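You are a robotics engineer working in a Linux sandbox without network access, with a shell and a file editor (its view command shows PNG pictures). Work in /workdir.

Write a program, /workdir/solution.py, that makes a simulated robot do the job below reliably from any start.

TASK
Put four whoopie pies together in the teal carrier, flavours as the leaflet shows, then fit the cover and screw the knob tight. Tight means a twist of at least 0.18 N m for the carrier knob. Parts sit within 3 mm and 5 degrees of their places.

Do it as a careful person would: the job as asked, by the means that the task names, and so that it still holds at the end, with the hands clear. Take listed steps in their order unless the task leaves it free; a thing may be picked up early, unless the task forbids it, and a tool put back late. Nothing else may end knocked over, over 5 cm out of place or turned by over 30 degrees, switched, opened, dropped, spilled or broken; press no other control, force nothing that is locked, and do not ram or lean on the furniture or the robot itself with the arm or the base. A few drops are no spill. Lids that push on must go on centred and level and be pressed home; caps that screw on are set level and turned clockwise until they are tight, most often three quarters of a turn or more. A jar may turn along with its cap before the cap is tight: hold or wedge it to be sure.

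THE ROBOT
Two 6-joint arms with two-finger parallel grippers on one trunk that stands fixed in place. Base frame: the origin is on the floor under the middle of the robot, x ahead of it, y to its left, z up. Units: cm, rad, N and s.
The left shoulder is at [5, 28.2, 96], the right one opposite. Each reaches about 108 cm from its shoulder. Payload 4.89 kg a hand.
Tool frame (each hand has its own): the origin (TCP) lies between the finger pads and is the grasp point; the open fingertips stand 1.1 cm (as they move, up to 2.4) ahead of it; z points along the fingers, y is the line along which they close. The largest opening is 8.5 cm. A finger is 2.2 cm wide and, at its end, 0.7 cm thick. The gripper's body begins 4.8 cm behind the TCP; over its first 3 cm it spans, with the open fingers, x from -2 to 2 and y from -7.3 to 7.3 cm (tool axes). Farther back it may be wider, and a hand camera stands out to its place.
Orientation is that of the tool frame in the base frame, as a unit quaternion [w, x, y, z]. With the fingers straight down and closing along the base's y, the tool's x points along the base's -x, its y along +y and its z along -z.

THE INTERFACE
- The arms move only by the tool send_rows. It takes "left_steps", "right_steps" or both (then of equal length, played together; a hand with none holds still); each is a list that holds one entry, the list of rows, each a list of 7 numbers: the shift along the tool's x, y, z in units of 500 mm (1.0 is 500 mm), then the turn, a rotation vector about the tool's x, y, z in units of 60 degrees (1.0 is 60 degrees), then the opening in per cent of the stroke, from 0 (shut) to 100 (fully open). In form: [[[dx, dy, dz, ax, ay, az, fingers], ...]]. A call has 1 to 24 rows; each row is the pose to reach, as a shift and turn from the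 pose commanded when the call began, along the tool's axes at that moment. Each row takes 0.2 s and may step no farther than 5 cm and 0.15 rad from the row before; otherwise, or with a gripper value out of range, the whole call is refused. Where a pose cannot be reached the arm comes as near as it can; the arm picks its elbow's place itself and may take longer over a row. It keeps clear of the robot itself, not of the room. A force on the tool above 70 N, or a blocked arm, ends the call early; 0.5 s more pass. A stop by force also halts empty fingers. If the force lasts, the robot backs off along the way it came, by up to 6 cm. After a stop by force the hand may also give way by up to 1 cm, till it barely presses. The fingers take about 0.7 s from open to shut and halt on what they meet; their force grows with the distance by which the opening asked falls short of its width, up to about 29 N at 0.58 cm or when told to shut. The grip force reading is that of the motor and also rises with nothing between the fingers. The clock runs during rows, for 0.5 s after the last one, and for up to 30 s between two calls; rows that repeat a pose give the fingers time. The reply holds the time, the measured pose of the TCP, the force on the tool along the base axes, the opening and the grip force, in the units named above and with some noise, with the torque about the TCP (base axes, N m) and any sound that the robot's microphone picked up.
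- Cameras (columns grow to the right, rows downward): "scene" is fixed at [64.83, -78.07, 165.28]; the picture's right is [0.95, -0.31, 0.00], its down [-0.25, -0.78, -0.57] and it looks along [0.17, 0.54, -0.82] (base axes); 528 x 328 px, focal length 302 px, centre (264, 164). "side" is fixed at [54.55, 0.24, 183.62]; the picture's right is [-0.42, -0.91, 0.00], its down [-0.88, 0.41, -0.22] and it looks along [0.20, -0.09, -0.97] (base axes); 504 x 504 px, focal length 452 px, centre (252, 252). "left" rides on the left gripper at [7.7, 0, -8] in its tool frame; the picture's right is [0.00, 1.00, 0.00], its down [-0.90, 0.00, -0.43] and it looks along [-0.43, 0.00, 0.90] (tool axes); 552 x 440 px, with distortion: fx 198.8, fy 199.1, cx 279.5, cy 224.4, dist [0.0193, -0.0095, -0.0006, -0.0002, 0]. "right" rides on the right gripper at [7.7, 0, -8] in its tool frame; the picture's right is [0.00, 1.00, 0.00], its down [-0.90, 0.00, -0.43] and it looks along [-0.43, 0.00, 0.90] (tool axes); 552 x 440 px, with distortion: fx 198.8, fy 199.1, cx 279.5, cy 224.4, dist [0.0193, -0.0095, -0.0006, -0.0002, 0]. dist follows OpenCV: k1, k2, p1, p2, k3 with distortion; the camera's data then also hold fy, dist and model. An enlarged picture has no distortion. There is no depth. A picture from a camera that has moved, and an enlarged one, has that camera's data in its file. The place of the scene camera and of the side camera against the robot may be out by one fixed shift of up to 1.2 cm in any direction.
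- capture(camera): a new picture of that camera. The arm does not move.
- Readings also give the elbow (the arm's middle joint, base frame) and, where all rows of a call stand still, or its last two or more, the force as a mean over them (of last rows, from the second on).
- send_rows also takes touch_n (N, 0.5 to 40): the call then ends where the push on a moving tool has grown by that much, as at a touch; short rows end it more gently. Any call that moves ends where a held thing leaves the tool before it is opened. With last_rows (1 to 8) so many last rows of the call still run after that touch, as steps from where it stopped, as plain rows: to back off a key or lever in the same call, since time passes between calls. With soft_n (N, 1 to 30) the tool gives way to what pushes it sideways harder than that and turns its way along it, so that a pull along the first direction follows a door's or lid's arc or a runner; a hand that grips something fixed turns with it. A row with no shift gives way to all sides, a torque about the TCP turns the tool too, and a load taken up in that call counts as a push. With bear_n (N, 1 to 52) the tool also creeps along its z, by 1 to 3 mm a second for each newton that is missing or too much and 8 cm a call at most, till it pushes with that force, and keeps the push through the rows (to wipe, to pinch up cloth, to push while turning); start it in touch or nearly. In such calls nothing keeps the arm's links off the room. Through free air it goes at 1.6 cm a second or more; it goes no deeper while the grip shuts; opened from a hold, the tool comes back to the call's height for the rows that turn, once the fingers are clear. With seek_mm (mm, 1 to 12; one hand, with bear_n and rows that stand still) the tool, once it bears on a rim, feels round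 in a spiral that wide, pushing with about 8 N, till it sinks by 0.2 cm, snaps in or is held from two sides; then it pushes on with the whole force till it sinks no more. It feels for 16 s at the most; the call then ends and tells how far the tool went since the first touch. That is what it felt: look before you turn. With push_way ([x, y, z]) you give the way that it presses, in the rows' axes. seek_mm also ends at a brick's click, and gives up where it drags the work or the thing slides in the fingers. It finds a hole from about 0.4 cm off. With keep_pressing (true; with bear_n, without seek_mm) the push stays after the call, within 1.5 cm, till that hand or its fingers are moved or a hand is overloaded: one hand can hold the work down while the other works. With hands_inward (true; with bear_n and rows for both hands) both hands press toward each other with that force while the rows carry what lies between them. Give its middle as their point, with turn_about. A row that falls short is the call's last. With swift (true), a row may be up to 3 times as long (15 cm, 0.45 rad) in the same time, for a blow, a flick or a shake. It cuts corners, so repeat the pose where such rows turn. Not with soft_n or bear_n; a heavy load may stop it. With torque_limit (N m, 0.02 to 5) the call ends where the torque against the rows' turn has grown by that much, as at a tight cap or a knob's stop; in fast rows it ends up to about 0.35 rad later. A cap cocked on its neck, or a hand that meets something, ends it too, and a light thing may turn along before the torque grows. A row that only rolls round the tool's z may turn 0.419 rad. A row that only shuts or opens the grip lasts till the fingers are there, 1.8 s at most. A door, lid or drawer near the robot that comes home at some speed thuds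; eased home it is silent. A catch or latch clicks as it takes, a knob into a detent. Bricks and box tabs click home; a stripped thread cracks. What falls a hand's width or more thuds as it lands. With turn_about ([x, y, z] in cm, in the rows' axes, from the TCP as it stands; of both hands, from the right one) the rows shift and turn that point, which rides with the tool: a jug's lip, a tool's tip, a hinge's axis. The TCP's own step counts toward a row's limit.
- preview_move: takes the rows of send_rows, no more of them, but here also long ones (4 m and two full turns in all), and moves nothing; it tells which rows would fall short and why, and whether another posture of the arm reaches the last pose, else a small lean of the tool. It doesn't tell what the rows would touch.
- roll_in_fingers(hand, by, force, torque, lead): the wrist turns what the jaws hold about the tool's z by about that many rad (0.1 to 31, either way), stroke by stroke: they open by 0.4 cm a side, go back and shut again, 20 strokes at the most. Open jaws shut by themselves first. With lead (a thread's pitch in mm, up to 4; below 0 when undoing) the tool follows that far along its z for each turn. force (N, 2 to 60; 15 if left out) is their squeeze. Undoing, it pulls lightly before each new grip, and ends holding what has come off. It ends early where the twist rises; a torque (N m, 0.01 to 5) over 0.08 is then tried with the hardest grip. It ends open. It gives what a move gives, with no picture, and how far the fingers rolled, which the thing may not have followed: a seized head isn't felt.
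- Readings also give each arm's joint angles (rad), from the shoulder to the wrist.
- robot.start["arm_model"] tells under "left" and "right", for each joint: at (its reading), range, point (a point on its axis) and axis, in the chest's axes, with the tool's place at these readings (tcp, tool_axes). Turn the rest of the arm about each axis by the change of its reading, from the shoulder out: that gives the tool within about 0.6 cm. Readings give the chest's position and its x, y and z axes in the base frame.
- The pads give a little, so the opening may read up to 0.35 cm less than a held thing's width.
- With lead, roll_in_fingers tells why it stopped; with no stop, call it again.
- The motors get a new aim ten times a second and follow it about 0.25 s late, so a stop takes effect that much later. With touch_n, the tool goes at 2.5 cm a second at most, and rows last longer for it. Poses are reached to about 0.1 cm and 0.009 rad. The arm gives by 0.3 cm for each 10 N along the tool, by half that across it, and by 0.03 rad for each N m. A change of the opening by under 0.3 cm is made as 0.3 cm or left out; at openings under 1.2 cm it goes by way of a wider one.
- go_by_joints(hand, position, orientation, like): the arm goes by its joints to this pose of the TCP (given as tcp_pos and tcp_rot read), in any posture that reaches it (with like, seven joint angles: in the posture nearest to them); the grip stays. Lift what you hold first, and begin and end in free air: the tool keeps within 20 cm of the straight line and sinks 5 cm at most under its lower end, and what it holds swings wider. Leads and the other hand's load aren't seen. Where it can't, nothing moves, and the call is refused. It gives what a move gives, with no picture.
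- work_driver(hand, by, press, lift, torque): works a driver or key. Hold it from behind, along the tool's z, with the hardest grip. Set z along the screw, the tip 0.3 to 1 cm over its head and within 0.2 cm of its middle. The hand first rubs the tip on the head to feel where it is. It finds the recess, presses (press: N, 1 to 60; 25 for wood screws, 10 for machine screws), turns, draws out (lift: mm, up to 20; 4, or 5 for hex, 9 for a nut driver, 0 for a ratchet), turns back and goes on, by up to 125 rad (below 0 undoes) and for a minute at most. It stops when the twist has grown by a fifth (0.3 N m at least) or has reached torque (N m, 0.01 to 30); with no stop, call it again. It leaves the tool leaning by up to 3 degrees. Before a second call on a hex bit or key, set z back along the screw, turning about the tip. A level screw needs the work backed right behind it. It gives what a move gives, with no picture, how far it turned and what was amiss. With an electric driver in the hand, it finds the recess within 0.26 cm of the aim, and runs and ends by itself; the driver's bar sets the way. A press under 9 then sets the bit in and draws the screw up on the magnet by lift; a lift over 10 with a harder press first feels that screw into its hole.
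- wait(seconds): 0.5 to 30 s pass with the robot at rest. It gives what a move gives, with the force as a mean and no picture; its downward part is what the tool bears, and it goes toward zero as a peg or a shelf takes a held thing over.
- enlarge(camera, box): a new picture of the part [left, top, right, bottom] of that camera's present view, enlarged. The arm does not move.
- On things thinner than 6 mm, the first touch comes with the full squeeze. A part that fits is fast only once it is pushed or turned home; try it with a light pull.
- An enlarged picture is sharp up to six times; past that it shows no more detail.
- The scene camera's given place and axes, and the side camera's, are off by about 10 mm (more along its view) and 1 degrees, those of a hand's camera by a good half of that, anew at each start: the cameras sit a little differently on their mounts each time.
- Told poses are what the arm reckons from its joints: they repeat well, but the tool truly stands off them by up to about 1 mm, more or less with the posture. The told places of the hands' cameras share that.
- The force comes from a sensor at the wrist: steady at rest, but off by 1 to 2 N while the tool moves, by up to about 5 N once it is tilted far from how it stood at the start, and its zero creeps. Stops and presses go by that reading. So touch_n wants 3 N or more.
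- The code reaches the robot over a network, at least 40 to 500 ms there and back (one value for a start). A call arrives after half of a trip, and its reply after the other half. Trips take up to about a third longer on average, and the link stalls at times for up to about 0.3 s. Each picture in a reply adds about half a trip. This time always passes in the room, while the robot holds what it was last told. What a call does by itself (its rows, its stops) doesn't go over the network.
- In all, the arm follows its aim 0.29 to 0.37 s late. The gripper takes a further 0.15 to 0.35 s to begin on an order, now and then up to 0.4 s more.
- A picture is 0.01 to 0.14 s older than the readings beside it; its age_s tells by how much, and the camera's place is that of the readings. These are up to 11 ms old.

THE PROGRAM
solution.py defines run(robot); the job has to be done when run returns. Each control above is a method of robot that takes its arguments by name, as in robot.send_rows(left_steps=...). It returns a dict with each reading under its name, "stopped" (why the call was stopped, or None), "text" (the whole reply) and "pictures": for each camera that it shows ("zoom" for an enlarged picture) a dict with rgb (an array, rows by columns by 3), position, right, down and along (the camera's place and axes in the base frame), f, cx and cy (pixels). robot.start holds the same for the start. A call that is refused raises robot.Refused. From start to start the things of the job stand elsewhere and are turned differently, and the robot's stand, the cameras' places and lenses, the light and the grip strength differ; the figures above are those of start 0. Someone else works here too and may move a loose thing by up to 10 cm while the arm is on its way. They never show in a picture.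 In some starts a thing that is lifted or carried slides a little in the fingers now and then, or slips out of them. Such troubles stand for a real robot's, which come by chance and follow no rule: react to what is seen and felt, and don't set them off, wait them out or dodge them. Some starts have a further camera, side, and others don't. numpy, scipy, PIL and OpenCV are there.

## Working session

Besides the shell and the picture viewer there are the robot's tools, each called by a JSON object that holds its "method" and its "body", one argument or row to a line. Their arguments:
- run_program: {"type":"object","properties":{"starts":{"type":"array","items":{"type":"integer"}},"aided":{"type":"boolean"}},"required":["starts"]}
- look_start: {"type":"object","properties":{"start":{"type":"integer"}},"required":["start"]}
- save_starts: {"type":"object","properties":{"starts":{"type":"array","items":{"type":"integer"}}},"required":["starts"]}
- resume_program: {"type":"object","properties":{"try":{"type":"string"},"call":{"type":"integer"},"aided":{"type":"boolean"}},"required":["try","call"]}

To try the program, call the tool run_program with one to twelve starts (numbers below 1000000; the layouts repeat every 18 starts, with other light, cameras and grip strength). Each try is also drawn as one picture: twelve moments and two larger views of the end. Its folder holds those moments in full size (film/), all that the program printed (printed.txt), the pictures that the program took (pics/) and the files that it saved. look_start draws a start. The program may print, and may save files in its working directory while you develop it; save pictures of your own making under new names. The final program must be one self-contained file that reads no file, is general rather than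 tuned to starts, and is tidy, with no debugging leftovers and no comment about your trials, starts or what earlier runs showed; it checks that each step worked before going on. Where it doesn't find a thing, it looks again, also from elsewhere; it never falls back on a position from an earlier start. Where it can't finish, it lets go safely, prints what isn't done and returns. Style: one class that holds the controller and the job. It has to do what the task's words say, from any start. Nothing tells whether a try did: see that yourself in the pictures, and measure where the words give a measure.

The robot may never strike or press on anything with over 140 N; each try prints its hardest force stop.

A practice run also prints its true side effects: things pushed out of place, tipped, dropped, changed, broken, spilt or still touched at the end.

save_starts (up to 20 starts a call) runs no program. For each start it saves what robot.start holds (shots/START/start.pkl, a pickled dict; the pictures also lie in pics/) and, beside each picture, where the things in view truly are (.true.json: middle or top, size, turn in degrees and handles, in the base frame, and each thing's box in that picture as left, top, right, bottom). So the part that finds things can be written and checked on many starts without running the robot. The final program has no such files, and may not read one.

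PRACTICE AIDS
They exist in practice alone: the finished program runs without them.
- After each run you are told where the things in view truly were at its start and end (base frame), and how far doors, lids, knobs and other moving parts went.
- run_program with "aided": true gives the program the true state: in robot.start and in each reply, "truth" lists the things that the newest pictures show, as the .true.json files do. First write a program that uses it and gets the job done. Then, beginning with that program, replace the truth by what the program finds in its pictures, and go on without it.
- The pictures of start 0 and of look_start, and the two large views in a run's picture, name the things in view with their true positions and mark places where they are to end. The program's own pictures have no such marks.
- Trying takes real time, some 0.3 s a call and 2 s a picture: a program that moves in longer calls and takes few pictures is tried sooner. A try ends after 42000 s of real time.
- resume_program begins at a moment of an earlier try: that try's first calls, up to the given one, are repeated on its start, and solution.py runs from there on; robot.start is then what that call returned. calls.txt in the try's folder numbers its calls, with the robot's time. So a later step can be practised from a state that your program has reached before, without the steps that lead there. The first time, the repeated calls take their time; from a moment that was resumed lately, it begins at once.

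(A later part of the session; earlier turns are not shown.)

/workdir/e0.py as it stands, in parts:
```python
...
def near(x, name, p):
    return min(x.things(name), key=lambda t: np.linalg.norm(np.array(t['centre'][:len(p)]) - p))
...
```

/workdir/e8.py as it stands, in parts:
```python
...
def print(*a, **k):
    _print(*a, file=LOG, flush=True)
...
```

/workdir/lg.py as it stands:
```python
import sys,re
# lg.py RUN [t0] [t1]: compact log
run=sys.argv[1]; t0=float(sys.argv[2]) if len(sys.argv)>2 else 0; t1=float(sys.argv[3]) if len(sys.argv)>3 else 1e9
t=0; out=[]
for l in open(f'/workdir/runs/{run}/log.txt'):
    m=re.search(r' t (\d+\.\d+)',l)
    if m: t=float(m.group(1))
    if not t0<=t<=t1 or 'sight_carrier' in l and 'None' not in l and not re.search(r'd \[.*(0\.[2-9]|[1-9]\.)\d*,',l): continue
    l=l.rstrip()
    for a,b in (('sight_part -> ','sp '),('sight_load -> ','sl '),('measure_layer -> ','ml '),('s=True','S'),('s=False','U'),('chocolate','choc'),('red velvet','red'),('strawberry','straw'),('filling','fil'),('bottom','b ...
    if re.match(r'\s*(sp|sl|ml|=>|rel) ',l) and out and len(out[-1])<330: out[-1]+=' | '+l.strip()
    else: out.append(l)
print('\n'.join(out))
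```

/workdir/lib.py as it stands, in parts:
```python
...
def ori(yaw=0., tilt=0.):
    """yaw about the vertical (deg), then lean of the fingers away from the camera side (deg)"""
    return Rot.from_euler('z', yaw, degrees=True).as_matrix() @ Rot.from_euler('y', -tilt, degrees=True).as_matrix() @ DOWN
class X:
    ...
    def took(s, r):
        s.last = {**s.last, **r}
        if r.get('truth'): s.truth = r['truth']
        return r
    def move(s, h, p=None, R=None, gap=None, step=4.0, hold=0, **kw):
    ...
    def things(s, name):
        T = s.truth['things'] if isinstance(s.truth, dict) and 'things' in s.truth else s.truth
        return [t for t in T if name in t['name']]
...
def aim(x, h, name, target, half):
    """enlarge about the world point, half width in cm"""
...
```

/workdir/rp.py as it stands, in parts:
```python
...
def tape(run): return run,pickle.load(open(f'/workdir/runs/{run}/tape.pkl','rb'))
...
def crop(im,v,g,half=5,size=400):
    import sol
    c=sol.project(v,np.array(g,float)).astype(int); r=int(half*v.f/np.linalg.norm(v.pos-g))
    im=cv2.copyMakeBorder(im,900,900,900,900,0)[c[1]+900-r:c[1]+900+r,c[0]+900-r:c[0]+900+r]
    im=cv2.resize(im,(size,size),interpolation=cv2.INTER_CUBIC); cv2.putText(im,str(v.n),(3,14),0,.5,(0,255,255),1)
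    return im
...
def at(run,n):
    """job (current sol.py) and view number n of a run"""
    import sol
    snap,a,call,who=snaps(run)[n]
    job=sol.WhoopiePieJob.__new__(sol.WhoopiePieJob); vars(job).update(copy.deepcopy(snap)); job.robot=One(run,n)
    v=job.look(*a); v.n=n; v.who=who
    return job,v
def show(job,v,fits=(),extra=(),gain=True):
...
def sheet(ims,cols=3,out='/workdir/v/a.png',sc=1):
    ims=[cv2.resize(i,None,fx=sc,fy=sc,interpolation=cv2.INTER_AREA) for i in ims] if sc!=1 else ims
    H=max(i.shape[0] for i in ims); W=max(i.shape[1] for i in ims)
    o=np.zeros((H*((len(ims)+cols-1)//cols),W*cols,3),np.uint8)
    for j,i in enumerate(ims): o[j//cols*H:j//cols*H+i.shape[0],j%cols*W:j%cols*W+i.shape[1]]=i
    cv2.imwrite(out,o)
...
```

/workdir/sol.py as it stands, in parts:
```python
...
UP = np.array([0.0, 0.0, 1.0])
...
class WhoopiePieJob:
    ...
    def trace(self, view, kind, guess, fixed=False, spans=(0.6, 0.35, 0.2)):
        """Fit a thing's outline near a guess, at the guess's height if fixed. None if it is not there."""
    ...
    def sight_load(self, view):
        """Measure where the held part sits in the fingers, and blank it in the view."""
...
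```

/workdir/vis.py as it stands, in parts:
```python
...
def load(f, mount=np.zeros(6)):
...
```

View /workdir/runs/014_start2/film.png

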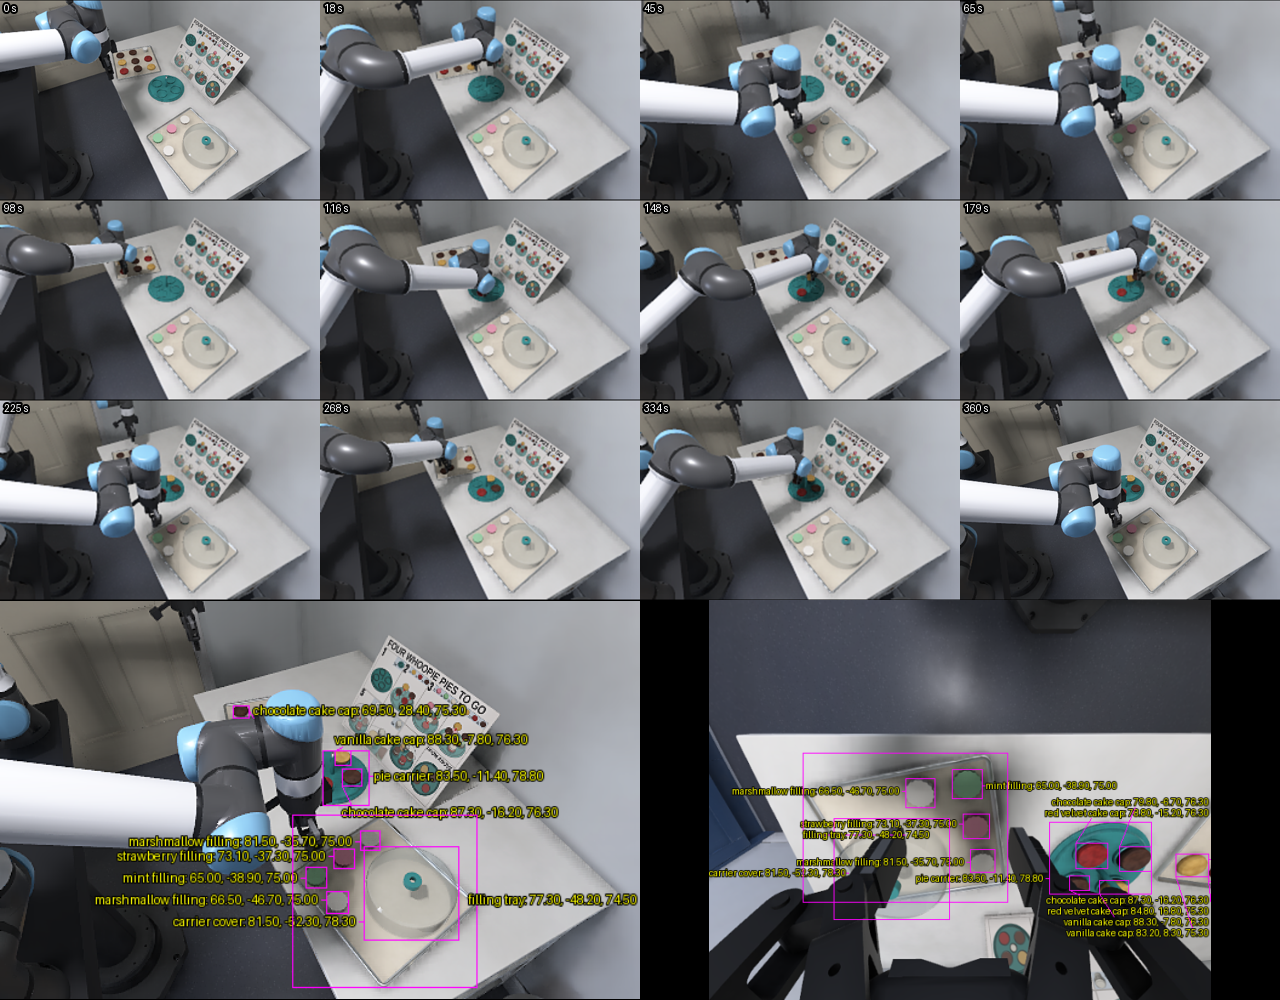

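```bash
cd /workdir; sed -i 's/    if not t0<=t<=t1 or/    if l.startswith("TRUTH") and "-t" not in sys.argv: continue\n    if not t0<=t<=t1 or/; s/^run=sys.argv\[1\]/A=[a for a in sys.argv if a[0]!="-"]; sys.argv=A+["-t"]*("-t" in sys.argv); sys.argv,F=A,sys.argv\nrun=sys.argv[1]/; s/"-t" not in sys.argv/"-t" not in F/' lg.py; python lg.py 014_start2 180 | grep -vE "^ +<" | cut -c1-400; echo; python lg.py 014_start9 960 | cut -c1-300; echo;  python lg.py 014_start10 900 | grep -vE "^ +<" | cut -c1-330
```

```text
 inspect [2] t 191.70 | ml v33 2 = [-0.0,-0.03] | => True
add_layer 3 t 191.70
 find_relay_spot -> <choc U bot [77.94,26.88,0.4]> bot = [66.92,11.59,0.4]
 pick L <choc U bot [77.94,26.88,0.4]> bot 0 t 198.90 | sp L <choc S bot [78.07,26.79,0.4]> bot 13 = v35 | sp L <choc S bot [78.08,26.77,0.4]> bot 5 = v36
  set_gap -> L 4.60 = None 4.12 16.10 | => False
 recover t 216.60
 find_relay_spot -> <choc S bot [78.08,26.77,0.4]> bot = [66.67,11.59,0.4]
 pick L <choc S bot [78.08,26.77,0.4]> bot 0 t 222.70 | sp L <choc S bot [78.21,26.68,-0.0]> bot 13 = v38 | sp L <choc S bot [78.08,26.71,0.4]> bot 5 = v39
      ! call 126 t 239.40 stopped in row 3 (L hand): the held thing L the tool; the commanded pose is now the   [78.05,26.68,77.57] gap 4.68 3.10 F [0.40,0.10,1.90] T [0.01,0.05,0.01] | => True [-0.03,0.0,3.09] 4.68 1.90 yaw0 lean0
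 put_down [66.67,11.59,0.4] t 240.80 | rel <bot choc [66.68,11.57,0.49] S>
 recover t 253.70
 pick R <bot choc [66.68,11.57,0.49] S> bot 0 t 253.70 | sp R <bot choc [66.68,11.62,-0.0] S> bot 13 = v40 | sp R <bot choc [66.56,11.64,0.4] S> bot 5 = v41 | => True [-0.0,0.0,3.07] 4.73 2.30 yaw20 lean0 | sl v42 [-0.01,-0.0,3.07] 4.73 2.80 | sl v43 [-0.01,0.0,3.07] 4.73 2.80 | rel <bot choc [79.88,-6.74,1.42] S>
 inspect [3] t 293.80 | ml v44 3 = None | ml v45 3 = None | ml v46 3 = None | ml v47 3 = None | => False
add_layer 3 t 305.20
 pick R <bot choc [79.83,-6.66,1.4] U> bot 0 t 305.20 | sp R <bot choc [79.99,-6.74,0.94] S> bot 13 = v48 | sp R <bot choc [79.82,-6.73,1.4] S> bot 5 = v49 | => True [-0.04,0.0,3.11] 4.68 2.80 yaw-35 lean0 | sl v50 [-0.05,0.0,3.11] 4.68 2.30 | sl v51 [-0.07,0.0,3.11] 4.68 2.90 | rel <bot choc [79.8,-6.67,1.39] S>
 inspect [3] t 341.10 | ml v52 3 = None | ml v53 3 = None | ml v54 3 = None | ml v55 3 = None | => False
add_layer 3 t 352.60
 pick R <bot choc [79.83,-6.66,1.4] U> bot 0 t 352.60 | sp R <top choc [79.92,-6.7,1.91] S> bot 13 = None | => False
 recover t 356.30
END t 359.90 calls 187 pics 56 real 292.79

 refind_carrier t 977.50
  sight_carrier -> v123 = None
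  sight_carrier -> v124 = None
  sight_carrier -> v125 = None
  sight_carrier -> v126 = None
  sight_carrier -> v127 = None
  sight_carrier -> v128 = None
put_down [77.78,-49.15,0.4] t 996.60 | rel <cover teal [77.77,-49.15,0.47] S>
END t 1016.60 calls 488 pics 128 real 883.91

 refind_carrier t 919.10
  sight_carrier -> v155 = None
  find_wells -> = None -8.69 | sl v157 [0.11,0.0,2.5] 4.71 3.30
 sight_carrier -> v157 = None
 refind_carrier t 936.50
  sight_carrier -> v160 = None
  find_wells -> = None -8.65 | sl v162 [0.14,0.0,2.5] 4.71 2.70
 sight_carrier -> v162 = None
 refind_carrier t 953.90
  sight_carrier -> v165 = None
  find_wells -> = None -8.61
 recover t 968
  put_down [77.33,16.32,0.4] t 968
      ~ move R [77.12,16.32,30.01] yaw-0 lean8 False calls 6 off [-0.07,-3.41,-0.28] yaw0 lean9 carry_over
put_down [77.33,16.32,0.4] t 976.40
      ~ move R [77.12,16.32,29.74] yaw-0 lean8 False calls 6 off [-0.42,-2.36,-0.24] yaw0 lean9 carry_over
END t 988.10 calls 540 pics 166 real 921.33
```

```bash
cd /workdir; python - <<'EOF'
import sys; sys.path.insert(0,'/workdir')
from rp import *
from sol import *
T=tape('014_start2')[1]
for i,(n,kw,r) in enumerate(T):
    if 209<r.get('time_s',0)<217 or 237<r.get('time_s',0)<242: print(i,n,kw,r['time_s'],r['left_tcp_pos'],r['left_finger_gap'],r['left_grip_force'],r['left_ft_force'],(r.get('stopped') or '')[:30])
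print(T[112][2]['text'][:900])
ims=[]
for run,n,k,g in (('014_start2',36,'bottom',(78.08,26.77,.4)),('014_start2',39,'bottom',(78.08,26.77,.4)),('014_start2',49,'bottom',(79.8,-6.7,1.4))):
    job,v=at(run,n); g=np.array(g,float)
    ims.append(crop(show(job,v,[job.trace(v,k,g,fixed=True)]),v,g+UP))
for run,n in (('014_start9',122),('014_start9',124),('014_start10',157)):
    job,v=at(run,n)
    if job.held: job.sight_load(v)
    ims.append(cv2.resize(show(job,v,[job.trace(v,'carrier',job.carrier)]),(400,400),interpolation=cv2.INTER_AREA))
sheet(ims)
EOF
```

```text
111 send_rows {'left_steps': 3} 209.4 [78.08, 26.78, 79.62] 6.44 0.0 [0.3, 0.1, 1.0] 
112 send_rows {'left_steps': 11, 'touch_n': 3.0} 212.4 [78.07, 26.71, 77.5] 6.44 0.1 [0.2, -0.2, 1.2] 
113 send_rows {'left_steps': 3} 214.9 [78.07, 26.69, 77.66] 4.12 16.1 [-0.3, -0.2, 4.7] 
114 send_rows {'left_steps': 3} 216.6 [78.06, 26.71, 77.5] 6.44 0.1 [0.0, -0.2, 1.1] 
126 send_rows {'left_steps': 3} 239.4 [78.05, 26.68, 77.57] 4.68 3.1 [0.4, 0.1, 1.9] stopped in row 3 (left hand): 
127 send_rows {'left_steps': 3} 240.8 [78.05, 26.68, 77.57] 4.68 1.9 [0.3, 0.0, 1.1] 
time_s: 212.4
left_tcp_pos: [78.07, 26.71, 77.5]
left_tcp_rot: [-0.001, 0.002, 1.0, 0.001]
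left_ft_force: [0.2, -0.2, 1.2]
left_mean force: [0.19, -0.26, 1.08]
left_torque: [0.03, 0.01, 0.0]
left_finger_gap: 6.44
left_grip_force: 0.1
left_joint angles: [0.026, 0.817, 0.0, 1.391, 2.208, 1.573, 0.023]
left_elbow: [37.02, 40.49, 125.11]
right_tcp_pos: [62.0, -40.03, 96.09]
right_tcp_rot: [0.003, 0.001, 1.0, 0.0]
right_ft_force: [0.0, -0.2, -0.5]
right_mean force: [0.14, -0.22, -0.32]
right_torque: [0.03, -0.01, 0.02]
right_finger_gap: 6.41
right_grip_force: 0.0
right_joint angles: [-0.206, 0.215, 0.0, 1.812, 2.033, 1.571, -0.204]
right_elbow: [14.99, -43.22, 137.51]
left joints allow a turn about the tool's z of: [2.967, -2.967]
chest position: [0.01, 0.01, 96.0]
chest axes: [[1.0, 0.0, 0.0], [0.0, 1.0, 0.0], [0.0, 0.0, 1.0]]
```

View /workdir/v/a.png

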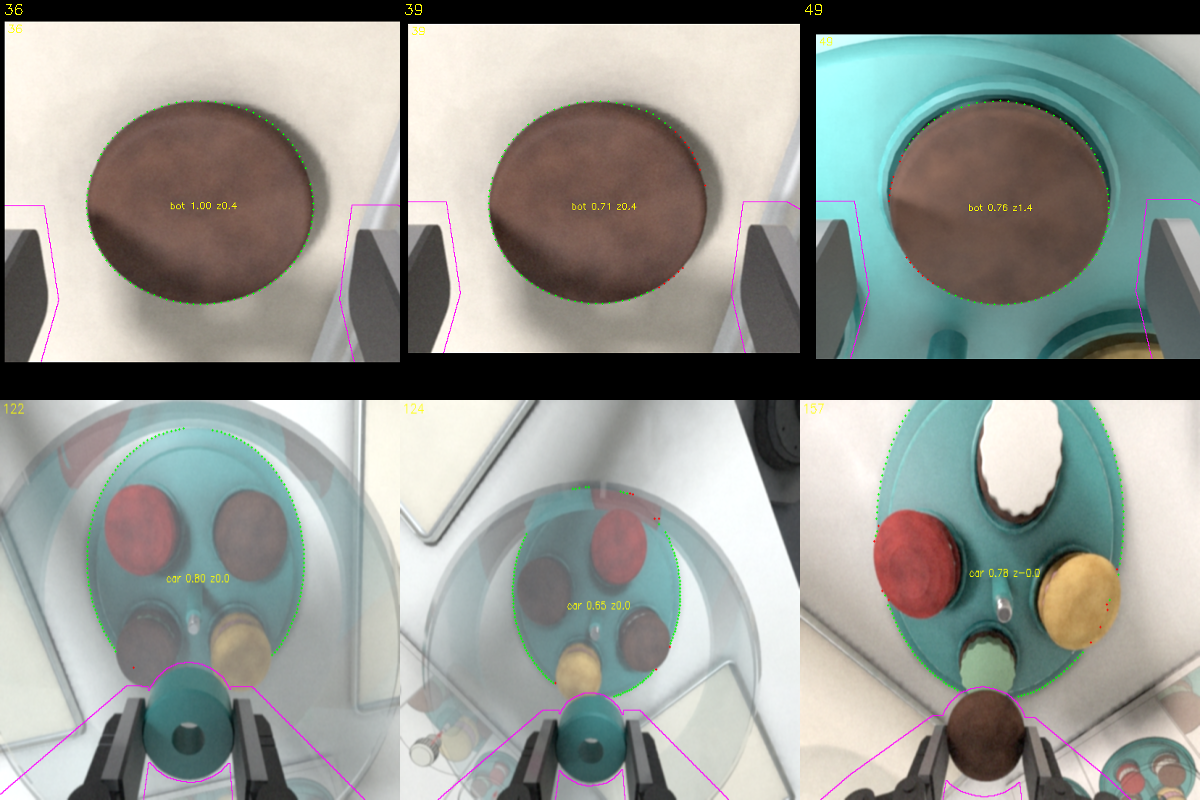

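```bash
cd /workdir; python - <<'EOF'
import sys; sys.path.insert(0,'/workdir')
from rp import *
T=tape('014_start2')[1]
print(T[113][2]['text'][:330]); print({k:v for k,v in T[113][2].items() if k not in('text','pictures') and not k.startswith(('right','chest'))})
for s in (2,3,9,10,14,15):
    T=tape(f'014_start{s}')[1]; o=[]
    for i in range(1,len(T)):
        for h in ('left','right'):
            r=T[i][2]; j=i-1
            while h+'_finger_gap' not in T[j][2]: j-=1
            p=T[j][2]
            if h+'_finger_gap' in r and p[h+'_finger_gap']>5.3 and r[h+'_finger_gap']<5.3:
                o.append('%s%.1f:%.2f/%.1f%s'%(h[0],r['time_s']-p['time_s'],r[h+'_finger_gap'],r[h+'_grip_force'],'!' if r.get('stopped') else ''))
    print(s,' '.join(o))
EOF
```

```text
time_s: 214.9
left_tcp_pos: [78.07, 26.69, 77.66]
left_tcp_rot: [-0.001, 0.002, 1.0, 0.0]
left_ft_force: [-0.3, -0.2, 4.7]
left_mean force: [-0.14, -0.25, 3.16]
left_torque: [0.01, 0.04, -0.01]
left_finger_gap: 4.12
left_grip_force: 16.1
left_joint angles: [0.026, 0.815, 0.0, 1.391, 2.204, 1.571, 0.023]
left_elbow: [36.91, 40.52
{'stopped': None, 'time_s': 214.9, 'left_tcp_pos': [78.07, 26.69, 77.66], 'left_tcp_rot': [-0.001, 0.002, 1.0, 0.0], 'left_ft_force': [-0.3, -0.2, 4.7], 'left_mean force': [-0.14, -0.25, 3.16], 'left_torque': [0.01, 0.04, -0.01], 'left_finger_gap': 4.12, 'left_grip_force': 16.1, 'left_joint angles': [0.026, 0.815, 0.0, 1.391, 2.204, 1.571, 0.023], 'left_elbow': [36.91, 40.52, 125.11], "left joints allow a turn about the tool's z of": [2.967, -2.967]}
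2 r1.9:4.79/4.4 r1.9:4.76/4.0 r1.8:4.76/4.0 l2.5:4.12/16.1 l2.6:4.68/3.1! r1.8:4.73/2.3 r1.8:4.68/2.8
3 r1.8:4.72/2.9 r1.7:4.77/4.2 r1.8:4.80/4.5 l2.0:4.80/4.2 r1.8:4.77/4.2 r1.8:4.29/3.9 r1.8:4.24/3.5 r2.4:5.09/1.0! r1.8:4.24/3.9 l1.8:4.72/3.1 r2.0:4.72/3.2 l2.0:4.80/4.2 r1.8:4.77/4.6 l1.8:4.80/4.2 r1.8:4.77/4.4 l2.0:4.80/4.9 r1.7:4.80/4.2 r2.4:3.76/36.6
9 r2.2:4.81/3.6 r2.7:4.77/4.4 l2.2:4.77/3.4 r2.2:4.71/3.4 r2.2:4.77/4.6 r2.2:4.31/4.7 r2.7:4.31/5.0 r2.0:4.35/4.6 r2.9:4.28/4.5 l2.0:4.81/4.0 r1.9:4.81/3.5 l2.0:4.81/4.7 r2.2:4.81/4.1 l2.0:4.77/3.5 r3.2:4.71/2.9 l2.6:4.81/3.4 r2.5:5.24/8.7! r2.1:4.71/2.9 r2.9:3.80/29.9
10 r1.9:4.81/4.2 r1.9:4.65/4.6 r2.1:4.71/3.8 l2.7:4.76/4.0 r2.1:4.81/4.6 r1.8:4.32/4.8 r2.0:4.32/4.7 r1.9:4.23/5.2 r2.3:4.28/8.6! r1.8:4.23/1.8 l2.1:4.76/5.1 r2.1:4.76/4.0 r2.0:4.71/3.1 r1.9:4.71/3.1 r1.8:4.71/3.0 r1.9:4.71/2.9
14 r2.3:4.80/4.4 r2.5:4.80/3.9 r1.8:4.83/3.5 l2.3:4.80/3.1 r1.9:4.77/3.5 r1.8:4.35/4.5 r2.3:4.29/2.7 r1.7:4.32/2.6 r1.7:4.32/3.1 r1.9:4.32/2.9 r2.3:4.35/3.9 l2.3:4.80/3.9 r2.3:4.80/4.6 r2.0:4.77/2.9 r2.5:4.80/3.4 r2.3:4.80/5.3 r1.9:4.80/3.4 r2.3:4.80/3.9
15 r1.9:4.73/3.1 r1.9:4.76/4.2 r1.9:4.73/3.7 l2.1:4.76/3.6 r2.0:4.76/4.3 r1.9:4.29/2.6 r2.0:4.32/4.0 r2.1:4.24/2.9 r2.1:4.29/3.9 r1.9:4.32/4.1 r2.1:4.32/4.0 r1.9:4.32/3.8 r2.1:4.29/4.3 r2.1:4.29/2.6 r1.9:4.29/4.4 r1.9:4.32/3.8 r1.9:4.32/3.8 r1.9:4.32/3.5 r1.9:4.29/2.9 r1.9:4.29/3.8 r1.9:4.32/3.7 r1.9:4.32/3.9 r2.1:4.32/3.9
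```

```bash
cd /workdir; python - <<'EOF'
import sys; sys.path.insert(0,'/workdir')
from rp import *
for s in (3,9,10,14):
    T=[t for t in tape(f'014_start{s}')[1] if 'left_finger_gap' in t[2] and t[0]!='enlarge']
    for i in range(1,len(T)-5):
        for h in ('left','right'):
            r=T[i][2]; p=T[i-1][2]
            if p[h+'_finger_gap']>5.3 and r[h+'_finger_gap']<5.3 and (r.get('stopped') or r['time_s']-p['time_s']>2.45 or 4.55<r[h+'_finger_gap']<4.7):
                print(s,h[0],r['time_s'],' '.join('%.1f:%.2f/%.1f%s'%(T[k][2]['time_s']-T[k-1][2]['time_s'],T[k][2][h+'_finger_gap'],T[k][2][h+'_grip_force'],'!' if T[k][2].get('stopped') else '') for k in range(i,i+6)), 'Fz %.1f>%.1f'%(p[h+'_ft_force'][2],r[h+'_ft_force'][2]))
EOF
sed -n 1,60p lib.py | cut -c1-160; cat e0.py | cut -c1-160 | head -30
```

```text
3 r 354.8 2.4:5.09/1.0! 1.4:4.24/3.0 2.4:4.24/2.5 2.4:4.24/2.3 1.6:4.24/2.3 3.8:4.24/2.4 Fz -0.1>-0.1
9 r 150.2 2.7:4.77/4.4 2.6:4.77/4.6 1.6:4.77/4.1 3.0:4.77/4.2 1.6:4.77/3.8 2.3:4.77/4.1 Fz 0.2>3.6
9 r 380.7 2.7:4.31/5.0 2.6:4.28/5.3 2.8:4.28/5.0 2.1:4.28/4.9 4.0:4.28/5.1 2.2:4.28/4.4 Fz -0.2>1.9
9 r 459.0 2.9:4.28/4.5 2.6:4.24/4.2 2.8:4.24/3.8 2.2:4.24/4.3 4.0:4.24/4.4 1.6:4.24/3.6 Fz -0.4>2.3
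9 r 746.5 3.2:4.71/2.9 2.7:4.67/3.6 1.6:4.67/3.3 2.8:4.67/3.4 2.2:4.67/3.2 3.6:4.67/3.0 Fz -0.4>2.1
9 l 796.1 2.6:4.81/3.4 1.8:4.81/3.6 2.0:4.81/3.6 2.8:4.81/3.8 2.6:4.81/4.0 2.0:6.44/0.0 Fz 0.7>2.4
9 r 832.1 2.5:5.24/8.7! 1.6:4.77/4.2 2.6:4.77/3.9 2.2:4.77/4.0 2.1:4.77/3.8 2.8:4.77/3.8 Fz -0.2>-0.3
9 r 969.3 2.9:3.80/29.9 2.6:3.80/29.2 3.4:3.80/29.2 2.2:3.80/29.5 1.8:3.80/29.8 3.3:3.80/29.7 Fz -0.7>-0.6
10 r 165.7 1.9:4.65/4.6 2.5:4.65/4.1 1.5:4.65/4.2 3.0:4.65/3.8 1.8:4.65/4.1 4.7:4.65/3.7 Fz 0.4>3.1
10 l 251.8 2.7:4.76/4.0 1.7:4.71/4.3 1.5:4.71/4.5 2.2:4.76/4.3 2.7:4.71/4.3 2.5:4.76/4.7 Fz -0.2>2.9
10 r 452.7 2.3:4.28/8.6! 1.1:4.28/2.5! 1.3:4.16/0.0! 1.9:4.16/0.1 2.5:4.16/0.0 3.2:4.16/0.0 Fz 0.7>-0.1
14 r 155.9 2.5:4.80/3.9 2.3:4.77/4.1 3.0:4.77/4.5 1.3:4.77/3.9 1.5:4.77/4.3 4.6:4.77/3.6 Fz 0.5>3.0
14 r 753.1 2.5:4.80/3.4 1.9:4.80/2.6 1.1:4.77/2.7! 1.6:4.77/2.8 3.1:4.77/2.5 1.5:4.77/2.7 Fz 0.1>0.6
import numpy as np, cv2, pickle, re
from scipy.spatial.transform import Rotation as Rot
DOWN = np.diag([-1., 1., -1.])
def quat(q): return Rot.from_quat([q[1], q[2], q[3], q[0]]).as_matrix()
def ori(yaw=0., tilt=0.):
    """yaw about the vertical (deg), then lean of the fingers away from the camera side (deg)"""
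    return Rot.from_euler('z', yaw, degrees=True).as_matrix() @ Rot.from_euler('y', -tilt, degrees=True).as_matrix() @ DOWN
class X:
    def __init__(s, robot):
        s.r = robot; s.last = robot.start; s.cmd = {}; s.gap = {}; s.n = 0; s.log = []
        for h in ('left', 'right'):
            s.cmd[h] = s.pose(h); s.gap[h] = s.last[h + '_finger_gap']
        s.truth = robot.start.get('truth')
    def pose(s, h): return np.array(s.last[h + '_tcp_pos']), quat(s.last[h + '_tcp_rot'])
    def took(s, r):
        s.last = {**s.last, **r}
        if r.get('truth'): s.truth = r['truth']
        return r
    def move(s, h, p=None, R=None, gap=None, step=4.0, hold=0, **kw):
        p0, R0 = s.cmd[h]
        p = p0 if p is None else np.array(p, float); R = R0 if R is None else R
        if gap is not None: s.gap[h] = gap
        w = Rot.from_matrix(R0.T @ R).as_rotvec()
        n = int(max(1, np.ceil(np.linalg.norm(p - p0) / step), np.ceil(np.linalg.norm(w) / 0.14)))
        poses = [(p0 + (p - p0) * k / n, R0 @ Rot.from_rotvec(w * k / n).as_matrix()) for k in range(1, n + 1)] + [(p, R)] * hold
        while poses:
            part, poses = poses[:24], poses[24:]
            a, A = s.cmd[h]
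            rows = [[*map(float, A.T @ (q - a) / 50), *map(float, Rot.from_matrix(A.T @ Q).as_rotvec() / (np.pi / 3)), float(min(100, s.gap[h] / 8.5 * 100))] fo
            r = s.took(s.r.send_rows(**{h + '_steps': [rows]}, **kw))
            s.cmd[h] = part[-1]
            if r['stopped']:
                print('STOPPED', r['stopped']); s.cmd[h] = s.pose(h); break
        return r
    def show(s, h, tag=''):
        l = s.last; p, R = s.pose(h)
        print(tag, 't', l['time_s'], 'p', p, 'err', (p - s.cmd[h][0]).round(2), np.degrees(Rot.from_matrix(R @ s.cmd[h][1].T).as_rotvec()).round(2), 'gap', l[h 
    def pic(s, cam, name, box=None):
        r = s.took(s.r.enlarge(camera=cam, box=box) if box else s.r.capture(camera=cam))
        p = r['pictures']['zoom' if box else cam]
        cv2.imwrite(name + '.png', p['rgb'][..., ::-1])
        pickle.dump({'pic': p, 'last': {k: v for k, v in s.last.items() if k not in ('pictures',)}, 'truth': s.truth}, open(name + '.pkl', 'wb'))
        return p
    def things(s, name):
        T = s.truth['things'] if isinstance(s.truth, dict) and 'things' in s.truth else s.truth
        return [t for t in T if name in t['name']]
CAM = np.array([7.7, 0, -8.])
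def aim(x, h, name, target, half):
    """enlarge about the world point, half width in cm"""
    p, R = x.pose(h); c = p + R @ CAM
    ax = R @ np.array([[0, 1, 0], [-.903, 0, -.43], [-.43, 0, .903]]).T
    q = ax.T @ (np.array(target) - c); u = 279.5 + 199 * q[0] / q[2]; v = 224.4 + 199 * q[1] / q[2]
    w = max(46, 199 * half / q[2]); hh = w * 440 / 552
    u = np.clip(u, w, 552 - w); v = np.clip(v, hh, 440 - hh)
    return x.pic(h, name, [int(u - w), int(v - hh), int(u + w), int(v + hh)])
def tip(g): return np.interp(g, [3.2, 4.4, 5, 6.4, 8.5], [2.35, 2.2, 2.1, 1.79, 1.1])
def near(x, name, p):
    return min(x.things(name), key=lambda t: np.linalg.norm(np.array(t['centre'][:len(p)]) - p))
def st(x, h, tag=''):
    l = x.last; print(tag, 't', l['time_s'], l[h + '_tcp_pos'], 'gap', l[h + '_finger_gap'], 'gf', l[h + '_grip_force'], 'F', l[h + '_ft_force'], 'T', l[h + '_t
def carry(x, h, name, src, dst, yaw, up, opn, shut, zc, foot):
    x.move(h, [src[0], src[1], 86], ori(0), gap=opn); x.move(h, [src[0], src[1], 81]); x.took(x.r.capture(camera=h))
    t = near(x, name, src[:2]); c = np.array(t['centre']); z = t['foot_top_z'][0] + up + tip(shut + .1)
    x.move(h, [c[0], c[1], 81]); x.move(h, [c[0], c[1], z], step=1.5); x.move(h, gap=shut, hold=2)
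    x.move(h, [c[0], c[1], zc], step=2)
    x.move(h, [dst[0], dst[1], zc], ori(yaw), step=3)
    zz = foot + up + tip(shut + .1)
    x.move(h, [dst[0], dst[1], zz + 0.6], step=2)
    t = near(x, name, dst[:2]); held = np.array(t['centre']) - x.pose(h)[0]
    x.move(h, [dst[0], dst[1], zz + 0.03], step=0.2, hold=2); st(x, h, name)
    x.move(h, gap=opn, hold=1); x.move(h, [dst[0], dst[1], 86])
    t = near(x, name, dst[:2]); print('   held', held.round(2), 'err', (np.array(t['centre'][:2]) - dst[:2]).round(2), t['foot_top_z'], t['tilt'])
```

```bash
cd /workdir; cat > e9.py <<'EOF'
def run(robot):
    import pickle
    x = X(robot); key = round(robot.start['right_tcp_pos'][0] + robot.start['left_tcp_pos'][1], 1)
    strat = STRAT[min(STRAT, key=lambda k: abs(k - key))]
    x.move('left', [74, 20, 95], ori(0), gap=6.4); x.move('right', [72, -38, 95], ori(0), gap=5.8)
    x.took(robot.capture(camera='left')); caps = [t for t in x.things('cake cap') if t['tilt'] > 90]
    cap = min(caps, key=lambda t: t['centre'][0] - t['centre'][1])
    x.took(robot.capture(camera='right')); fil = min(x.things(' filling'), key=lambda t: t['centre'][0] + t['centre'][1])
    for h, t, z in (('left', cap, 77.5), ('right', fil, 76.9)):
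        x.move(h, [*t['centre'][:2], 83]); x.move(h, [*t['centre'][:2], z], step=1, hold=1)
    plans = {'A': [[(4.6, 4.15)] * 3],
             'B': [[(5.6, 5.1), (5.25, 4.8), (4.92, 4.48), (4.6, 4.15), (4.6, 4.15)]],
             'C': [[(5.5, 5.0)] * 2, [(4.95, 4.5)] * 2, [(4.6, 4.15)] * 2]}[strat]
    out = []
    def go(rows):
        t = x.last['time_s']
        r = x.took(robot.send_rows(left_steps=[[[0] * 6 + [a / .085] for a, b in rows]], right_steps=[[[0] * 6 + [b / .085] for a, b in rows]]))
        return (round(r['time_s'] - t, 1), r['left_finger_gap'], r['left_grip_force'], r['right_finger_gap'], r['right_grip_force'], r['left_ft_force'][2], r['right_ft_force'][2], (r['stopped'] or '')[:60])
    for k in range(130):
        o = [go(p) for p in plans]
        if o[-1][-1] or o[-1][2] > 6 or o[-1][4] > 6: o.append(go([(4.6, 4.15)]))
        o.append(go([(6.4, 5.8)] * 2)); out.append(o)
    pickle.dump((strat, out), open('out.pkl', 'wb'))
    for h, t in (('left', cap), ('right', fil)):
        x.move(h, [*t['centre'][:2], 80]); aim(x, h, 'end_' + h, t['centre'], 4); print(strat, near(x, t['name'], t['centre'][:2])['size'], t['size'])
        x.move(h, [*t['centre'][:2], 90])
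EOF
python - <<'EOF'
import pickle
S={}
for st,k in zip((2,4,5,6,7,8),'AABBCC'):
    r=pickle.load(open(f'/workdir/shots/{st}/start.pkl','rb')); S[round(r['right_tcp_pos'][0]+r['left_tcp_pos'][1],1)]=k
print(S)
open('/workdir/solution.py','w').write(open('/workdir/lib.py').read()+open('/workdir/e0.py').read()+f'\nSTRAT={S}\n'+open('/workdir/e9.py').read())
EOF
python -c "import ast;ast.parse(open('/workdir/solution.py').read())"
```

```text
{79.0: 'A', 89.2: 'A', 92.4: 'B', 98.0: 'B', 95.7: 'C', 86.8: 'C'}
```

{"method": "run_program", "body": {
  "starts": [2,4,5,6,7,8],
  "aided": true
}}

```text
start 2: the program ran to its end; ended at 538 s after 307 calls; force stops 0; side effects: pie cream1 broken; picture: runs/015_start2/film.png
truly, at the start (base frame, cm): pie carrier middle [83.5, -11.4, 78.8], turned 83.0 degrees; chocolate cake cap middle [74.8, 9.9, 75.3], turned 169.0 degrees; marshmallow filling middle [81.5, -35.7, 75.0], turned -79.0 degrees; chocolate cake cap middle [76.4, 18.4, 75.3], turned -101.0 degrees; red velvet cake cap middle [66.3, 11.5, 75.3], turned -151.0 degrees; marshmallow filling middle [66.5, -46.7, 75.0], turned -79.0 degrees; red velvet cake cap middle [84.8, 16.8, 75.3], turned -31.0 degrees; chocolate cake cap middle [78.0, 26.8, 75.3], turned -111.0 degrees; mint filling middle [65.0, -38.9, 75.0], turned -79.0 degrees; chocolate cake cap middle [69.5, 28.4, 75.3], turned 39.0 degrees; vanilla cake cap middle [67.9, 19.9, 75.3], turned -71.0 degrees; strawberry filling middle [73.1, -37.3, 75.0], turned -79.0 degrees; vanilla cake cap middle [83.2, 8.3, 75.3], turned 109.0 degrees; carrier cover middle [81.5, -52.3, 78.3], turned -79.0 degrees; carrier knob middle [86.4, 25.2, 75.9], turned -101.0 degrees
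truly, at the end (base frame, cm): pie carrier middle [83.5, -11.4, 78.8], turned 83.0 degrees; chocolate cake cap middle [75.0, 10.6, 75.3], turned 169.0 degrees; marshmallow filling middle [81.5, -35.7, 75.0], turned -79.0 degrees; chocolate cake cap middle [76.6, 19.0, 75.3], turned -101.0 degrees; red velvet cake cap middle [66.5, 12.2, 75.3], turned -151.0 degrees; marshmallow filling middle [66.2, -46.6, 75.0], turned -75.0 degrees; red velvet cake cap middle [85.1, 17.3, 75.3], turned -31.0 degrees; chocolate cake cap middle [78.3, 27.4, 75.3], turned -111.0 degrees; mint filling middle [65.0, -38.9, 75.0], turned -79.0 degrees; chocolate cake cap middle [69.9, 29.1, 75.3], turned 39.0 degrees; vanilla cake cap middle [71.0, 19.3, 75.3], turned -79.0 degrees; strawberry filling middle [73.2, -37.3, 75.0], turned -79.0 degrees; vanilla cake cap middle [83.4, 8.9, 75.3], turned 109.0 degrees; carrier cover middle [81.5, -52.3, 78.3], turned -79.0 degrees; carrier knob middle [86.8, 25.7, 75.9], turned -101.0 degrees; cake tray middle [76.7, 19.0, 74.5], turned -101.0 degrees
A [5.4, 5.4, 1.8] [5.4, 5.4, 1.8]
A [4.9, 4.9, 1.3] [4.9, 4.9, 1.3]

start 4: the program ran to its end; ended at 521 s after 315 calls; force stops 0; side effects: none; picture: runs/015_start4/film.png
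truly, at the start (base frame, cm): pie carrier middle [88.1, -12.2, 78.8], turned -101.0 degrees; chocolate cake cap middle [81.3, 10.6, 75.3], turned 173.0 degrees; marshmallow filling middle [93.0, -32.4, 75.0], turned -94.0 degrees; chocolate cake cap middle [82.3, 19.2, 75.3], turned -97.0 degrees; red velvet cake cap middle [72.7, 11.7, 75.3], turned -147.0 degrees; marshmallow filling middle [75.7, -39.3, 75.0], turned -94.0 degrees; red velvet cake cap middle [90.8, 18.1, 75.3], turned -27.0 degrees; chocolate cake cap middle [83.4, 27.7, 75.3], turned -107.0 degrees; mint filling middle [76.3, -31.3, 75.0], turned -94.0 degrees; chocolate cake cap middle [74.8, 28.8, 75.3], turned 43.0 degrees; vanilla cake cap middle [73.8, 20.2, 75.3], turned -67.0 degrees; strawberry filling middle [84.5, -31.9, 75.0], turned -94.0 degrees; vanilla cake cap middle [89.8, 9.6, 75.3], turned 113.0 degrees; carrier cover middle [88.8, -48.5, 78.3], turned -94.0 degrees; carrier knob middle [91.9, 26.7, 75.9], turned -97.0 degrees; cake tray middle [82.3, 19.2, 74.5], turned -97.0 degrees
truly, at the end (base frame, cm): pie carrier middle [88.1, -12.2, 78.8], turned -101.0 degrees; chocolate cake cap middle [81.3, 10.6, 75.3], turned 173.0 degrees; marshmallow filling middle [93.0, -32.4, 75.0], turned -94.0 degrees; chocolate cake cap middle [82.3, 19.2, 75.3], turned -97.0 degrees; red velvet cake cap middle [72.7, 11.7, 75.3], turned -147.0 degrees; marshmallow filling middle [75.7, -39.1, 75.0], turned -103.0 degrees; red velvet cake cap middle [90.9, 18.1, 75.3], turned -27.0 degrees; chocolate cake cap middle [83.4, 27.7, 75.3], turned -107.0 degrees; mint filling middle [76.3, -31.3, 75.0], turned -94.0 degrees; chocolate cake cap middle [74.8, 28.8, 75.3], turned 43.0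 degrees; vanilla cake cap middle [73.5, 20.2, 75.3], turned -75.0 degrees; strawberry filling middle [84.5, -31.9, 75.0], turned -94.0 degrees; vanilla cake cap middle [89.8, 9.6, 75.3], turned 113.0 degrees; carrier cover middle [88.8, -48.5, 78.3], turned -94.0 degrees; carrier knob middle [91.9, 26.7, 75.9], turned -97.0 degrees; cake tray middle [82.3, 19.2, 74.5], turned -97.0 degrees
A [5.4, 5.4, 1.8] [5.4, 5.4, 1.8]
A [4.9, 4.9, 1.3] [4.9, 4.9, 1.3]

start 5: the program ran to its end; ended at 537 s after 274 calls; force stops 0; side effects: none; picture: runs/015_start5/film.png
truly, at the start (base frame, cm): pie carrier middle [81.0, -13.7, 78.8], turned -89.0 degrees; chocolate cake cap middle [77.9, 4.1, 75.3], turned -180.0 degrees; marshmallow filling middle [81.9, -31.7, 75.0], turned -84.0 degrees; chocolate cake cap middle [77.8, 12.7, 75.3], turned -90.0 degrees; red velvet cake cap middle [69.3, 4.0, 75.3], turned -140.0 degrees; marshmallow filling middle [66.0, -41.4, 75.0], turned -84.0 degrees; red velvet cake cap middle [86.4, 12.7, 75.3], turned -20.0 degrees; chocolate cake cap middle [77.8, 21.3, 75.3], turned -100.0 degrees; mint filling middle [65.2, -33.4, 75.0], turned -84.0 degrees; chocolate cake cap middle [69.2, 21.2, 75.3], turned 50.0 degrees; vanilla cake cap middle [69.2, 12.6, 75.3], turned -60.0 degrees; strawberry filling middle [73.4, -32.6, 75.0], turned -84.0 degrees; vanilla cake cap middle [86.5, 4.1, 75.3], turned 120.0 degrees; carrier cover middle [80.5, -48.2, 78.3], turned -84.0 degrees; carrier knob middle [86.4, 21.3, 75.9], turned -90.0 degrees; filling tray middle [76.7, -43.8, 74.5], turned -84.0 degrees
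truly, at the end (base frame, cm): pie carrier middle [81.0, -13.7, 78.8], turned -89.0 degrees; chocolate cake cap middle [77.9, 4.1, 75.3], turned -180.0 degrees; marshmallow filling middle [81.9, -31.7, 75.0], turned -84.0 degrees; chocolate cake cap middle [77.9, 12.7, 75.3], turned -90.0 degrees; red velvet cake cap middle [69.3, 4.0, 75.3], turned -140.0 degrees; marshmallow filling middle [65.6, -41.4, 75.0], turned -75.0 degrees; red velvet cake cap middle [86.5, 12.7, 75.3], turned -20.0 degrees; chocolate cake cap middle [77.4, 21.4, 75.3], turned -105.0 degrees; mint filling middle [65.2, -33.4, 75.0], turned -84.0 degrees; chocolate cake cap middle [69.2, 21.2, 75.3], turned 50.0 degrees; vanilla cake cap middle [69.3, 12.6, 75.3], turned -60.0 degrees; strawberry filling middle [73.5, -32.6, 75.0], turned -84.0 degrees; vanilla cake cap middle [86.5, 4.1, 75.3], turned 120.0 degrees; carrier cover middle [80.6, -48.2, 78.3], turned -84.0 degrees; carrier knob middle [86.4, 21.3, 75.9], turned -90.0 degrees; cake tray middle [77.9, 12.7, 74.5], turned -90.0 degrees
B [5.4, 5.4, 1.8] [5.4, 5.4, 1.8]
B [4.9, 4.9, 1.3] [4.9, 4.9, 1.3]

start 6: the program ran to its end; ended at 686 s after 356 calls; force stops 0; side effects: pie cream1 broken; picture: runs/015_start6/film.png
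truly, at the start (base frame, cm): pie carrier middle [90.1, -17.4, 78.8], turned -100.0 degrees; chocolate cake cap middle [83.6, 9.2, 75.3], turned -166.0 degrees; marshmallow filling middle [91.6, -37.3, 75.0], turned -89.0 degrees; chocolate cake cap middle [81.5, 17.5, 75.3], turned -76.0 degrees; red velvet cake cap middle [75.2, 7.1, 75.3], turned -126.0 degrees; marshmallow filling middle [74.9, -45.7, 75.0], turned -89.0 degrees; red velvet cake cap middle [89.9, 19.6, 75.3], turned -6.0 degrees; chocolate cake cap middle [79.5, 25.9, 75.3], turned -86.0 degrees; mint filling middle [74.8, -37.7, 75.0], turned -89.0 degrees; chocolate cake cap middle [71.1, 23.9, 75.3], turned 64.0 degrees; vanilla cake cap middle [73.2, 15.5, 75.3], turned -46.0 degrees; strawberry filling middle [83.1, -37.5, 75.0], turned -89.0 degrees; vanilla cake cap middle [91.9, 11.2, 75.3], turned 134.0 degrees; carrier cover middle [88.8, -53.7, 78.3], turned -89.0 degrees; carrier knob middle [87.8, 27.9, 75.9], turned -76.0 degrees; cake tray middle [81.5, 17.5, 74.5], turned -76.0 degrees
truly, at the end (base frame, cm): pie carrier middle [90.1, -17.4, 78.8], turned -100.0 degrees; chocolate cake cap middle [83.6, 9.2, 75.3], turned -166.0 degrees; marshmallow filling middle [91.6, -37.3, 75.0], turned -89.0 degrees; chocolate cake cap middle [81.6, 17.6, 75.3], turned -76.0 degrees; red velvet cake cap middle [75.2, 7.2, 75.3], turned -126.0 degrees; marshmallow filling middle [74.4, -45.4, 75.0], turned -78.0 degrees; red velvet cake cap middle [89.9, 19.6, 75.3], turned -6.0 degrees; chocolate cake cap middle [79.6, 24.6, 75.3], turned -75.0 degrees; mint filling middle [74.8, -37.7, 75.0], turned -89.0 degrees; chocolate cake cap middle [71.2, 23.9, 75.3], turned 64.0 degrees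; vanilla cake cap middle [73.2, 15.5, 75.3], turned -46.0 degrees; strawberry filling middle [83.1, -37.5, 75.0], turned -89.0 degrees; vanilla cake cap middle [92.0, 11.2, 75.3], turned 134.0 degrees; carrier cover middle [88.8, -53.7, 78.3], turned -89.0 degrees; carrier knob middle [87.9, 27.9, 75.9], turned -76.0 degrees; cake tray middle [81.6, 17.6, 74.5], turned -76.0 degrees
B [5.4, 5.4, 1.8] [5.4, 5.4, 1.8]
B [4.9, 4.9, 1.3] [4.9, 4.9, 1.3]

start 7: the program ran to its end; ended at 971 s after 564 calls; force stops 0; side effects: pie cream1 broken; pie low2 broken; picture: runs/015_start7/film.png
truly, at the start (base frame, cm): pie carrier middle [80.7, -16.7, 78.8], turned -96.0 degrees; chocolate cake cap middle [80.5, 6.5, 75.3], turned -169.0 degrees; marshmallow filling middle [85.5, -35.5, 75.0], turned -91.0 degrees; chocolate cake cap middle [78.9, 14.9, 75.3], turned -79.0 degrees; red velvet cake cap middle [72.1, 4.9, 75.3], turned -129.0 degrees; marshmallow filling middle [68.5, -43.1, 75.0], turned -91.0 degrees; red velvet cake cap middle [87.4, 16.5, 75.3], turned -9.0 degrees; chocolate cake cap middle [77.3, 23.4, 75.3], turned -89.0 degrees; mint filling middle [68.7, -35.1, 75.0], turned -91.0 degrees; chocolate cake cap middle [68.9, 21.8, 75.3], turned 61.0 degrees; vanilla cake cap middle [70.5, 13.3, 75.3], turned -49.0 degrees; strawberry filling middle [77.0, -35.3, 75.0], turned -91.0 degrees; vanilla cake cap middle [89.0, 8.1, 75.3], turned 131.0 degrees; carrier cover middle [82.0, -51.7, 78.3], turned -91.0 degrees; carrier knob middle [85.8, 25.0, 75.9], turned -79.0 degrees; filling tray middle [78.7, -46.9, 74.5], turned -91.0 degrees
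truly, at the end (base frame, cm): pie carrier middle [80.7, -16.7, 78.8], turned -96.0 degrees; chocolate cake cap middle [80.5, 6.5, 75.3], turned -169.0 degrees; marshmallow filling middle [85.5, -35.5, 75.0], turned -91.0 degrees; chocolate cake cap middle [78.9, 14.9, 75.3], turned -79.0 degrees; red velvet cake cap middle [72.1, 4.9, 75.3], turned -129.0 degrees; marshmallow filling middle [68.2, -43.1, 75.0], turned -97.0 degrees; red velvet cake cap middle [87.4, 16.5, 75.3], turned -9.0 degrees; chocolate cake cap middle [77.5, 23.0, 75.3], turned -77.0 degrees; mint filling middle [68.7, -35.1, 75.0], turned -91.0 degrees; chocolate cake cap middle [68.9, 21.8, 75.3], turned 61.0 degrees; vanilla cake cap middle [70.5, 13.3, 75.3], turned -49.0 degrees; strawberry filling middle [77.0, -35.3, 75.0], turned -91.0 degrees; vanilla cake cap middle [89.0, 8.1, 75.3], turned 131.0 degrees; carrier cover middle [82.5, -48.7, 78.3], turned -91.0 degrees; carrier knob middle [85.8, 25.0, 75.9], turned -79.0 degrees; cake tray middle [78.9, 14.9, 74.5], turned -79.0 degrees
C [5.4, 5.4, 1.8] [5.4, 5.4, 1.8]
C [4.9, 4.9, 1.3] [4.9, 4.9, 1.3]

start 8: the program ran to its end; ended at 869 s after 564 calls; force stops 0; side effects: pie cream1 broken; picture: runs/015_start8/film.png
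truly, at the start (base frame, cm): pie carrier middle [85.1, -10.6, 78.8], turned -93.0 degrees; chocolate cake cap middle [81.6, 15.9, 75.3], turned 173.0 degrees; marshmallow filling middle [91.9, -32.7, 75.0], turned -94.0 degrees; chocolate cake cap middle [82.7, 24.4, 75.3], turned -97.0 degrees; red velvet cake cap middle [73.0, 16.9, 75.3], turned -147.0 degrees; marshmallow filling middle [74.6, -39.6, 75.0], turned -94.0 degrees; red velvet cake cap middle [91.2, 23.3, 75.3], turned -27.0 degrees; chocolate cake cap middle [83.7, 32.9, 75.3], turned -107.0 degrees; mint filling middle [75.1, -31.6, 75.0], turned -94.0 degrees; chocolate cake cap middle [75.2, 34.0, 75.3], turned 43.0 degrees; vanilla cake cap middle [74.1, 25.5, 75.3], turned -67.0 degrees; strawberry filling middle [83.4, -32.1, 75.0], turned -94.0 degrees; vanilla cake cap middle [90.1, 14.8, 75.3], turned 113.0 degrees; carrier cover middle [87.7, -48.8, 78.3], turned -94.0 degrees; carrier knob middle [92.3, 31.8, 75.9], turned -97.0 degrees; cake tray middle [82.7, 24.4, 74.5], turned -97.0 degrees
truly, at the end (base frame, cm): pie carrier middle [85.1, -10.6, 78.8], turned -93.0 degrees; chocolate cake cap middle [81.6, 15.9, 75.3], turned 173.0 degrees; marshmallow filling middle [91.9, -32.7, 75.0], turned -94.0 degrees; chocolate cake cap middle [82.7, 24.4, 75.3], turned -97.0 degrees; red velvet cake cap middle [73.1, 16.9, 75.3], turned -147.0 degrees; marshmallow filling middle [74.4, -39.7, 75.0], turned -104.0 degrees; red velvet cake cap middle [91.2, 23.3, 75.3], turned -27.0 degrees; chocolate cake cap middle [83.8, 32.9, 75.3], turned -107.0 degrees; mint filling middle [75.1, -31.6, 75.0], turned -94.0 degrees; chocolate cake cap middle [75.2, 34.0, 75.3], turned 43.0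 degrees; vanilla cake cap middle [74.0, 25.2, 75.3], turned -75.0 degrees; strawberry filling middle [83.4, -32.1, 75.0], turned -94.0 degrees; vanilla cake cap middle [90.1, 14.8, 75.3], turned 113.0 degrees; carrier cover middle [87.7, -48.8, 78.3], turned -94.0 degrees; carrier knob middle [92.3, 31.8, 75.9], turned -97.0 degrees; cake tray middle [82.7, 24.4, 74.5], turned -97.0 degrees
C [5.4, 5.4, 1.8] [5.4, 5.4, 1.8]
C [4.9, 4.9, 1.3] [4.9, 4.9, 1.3]
```

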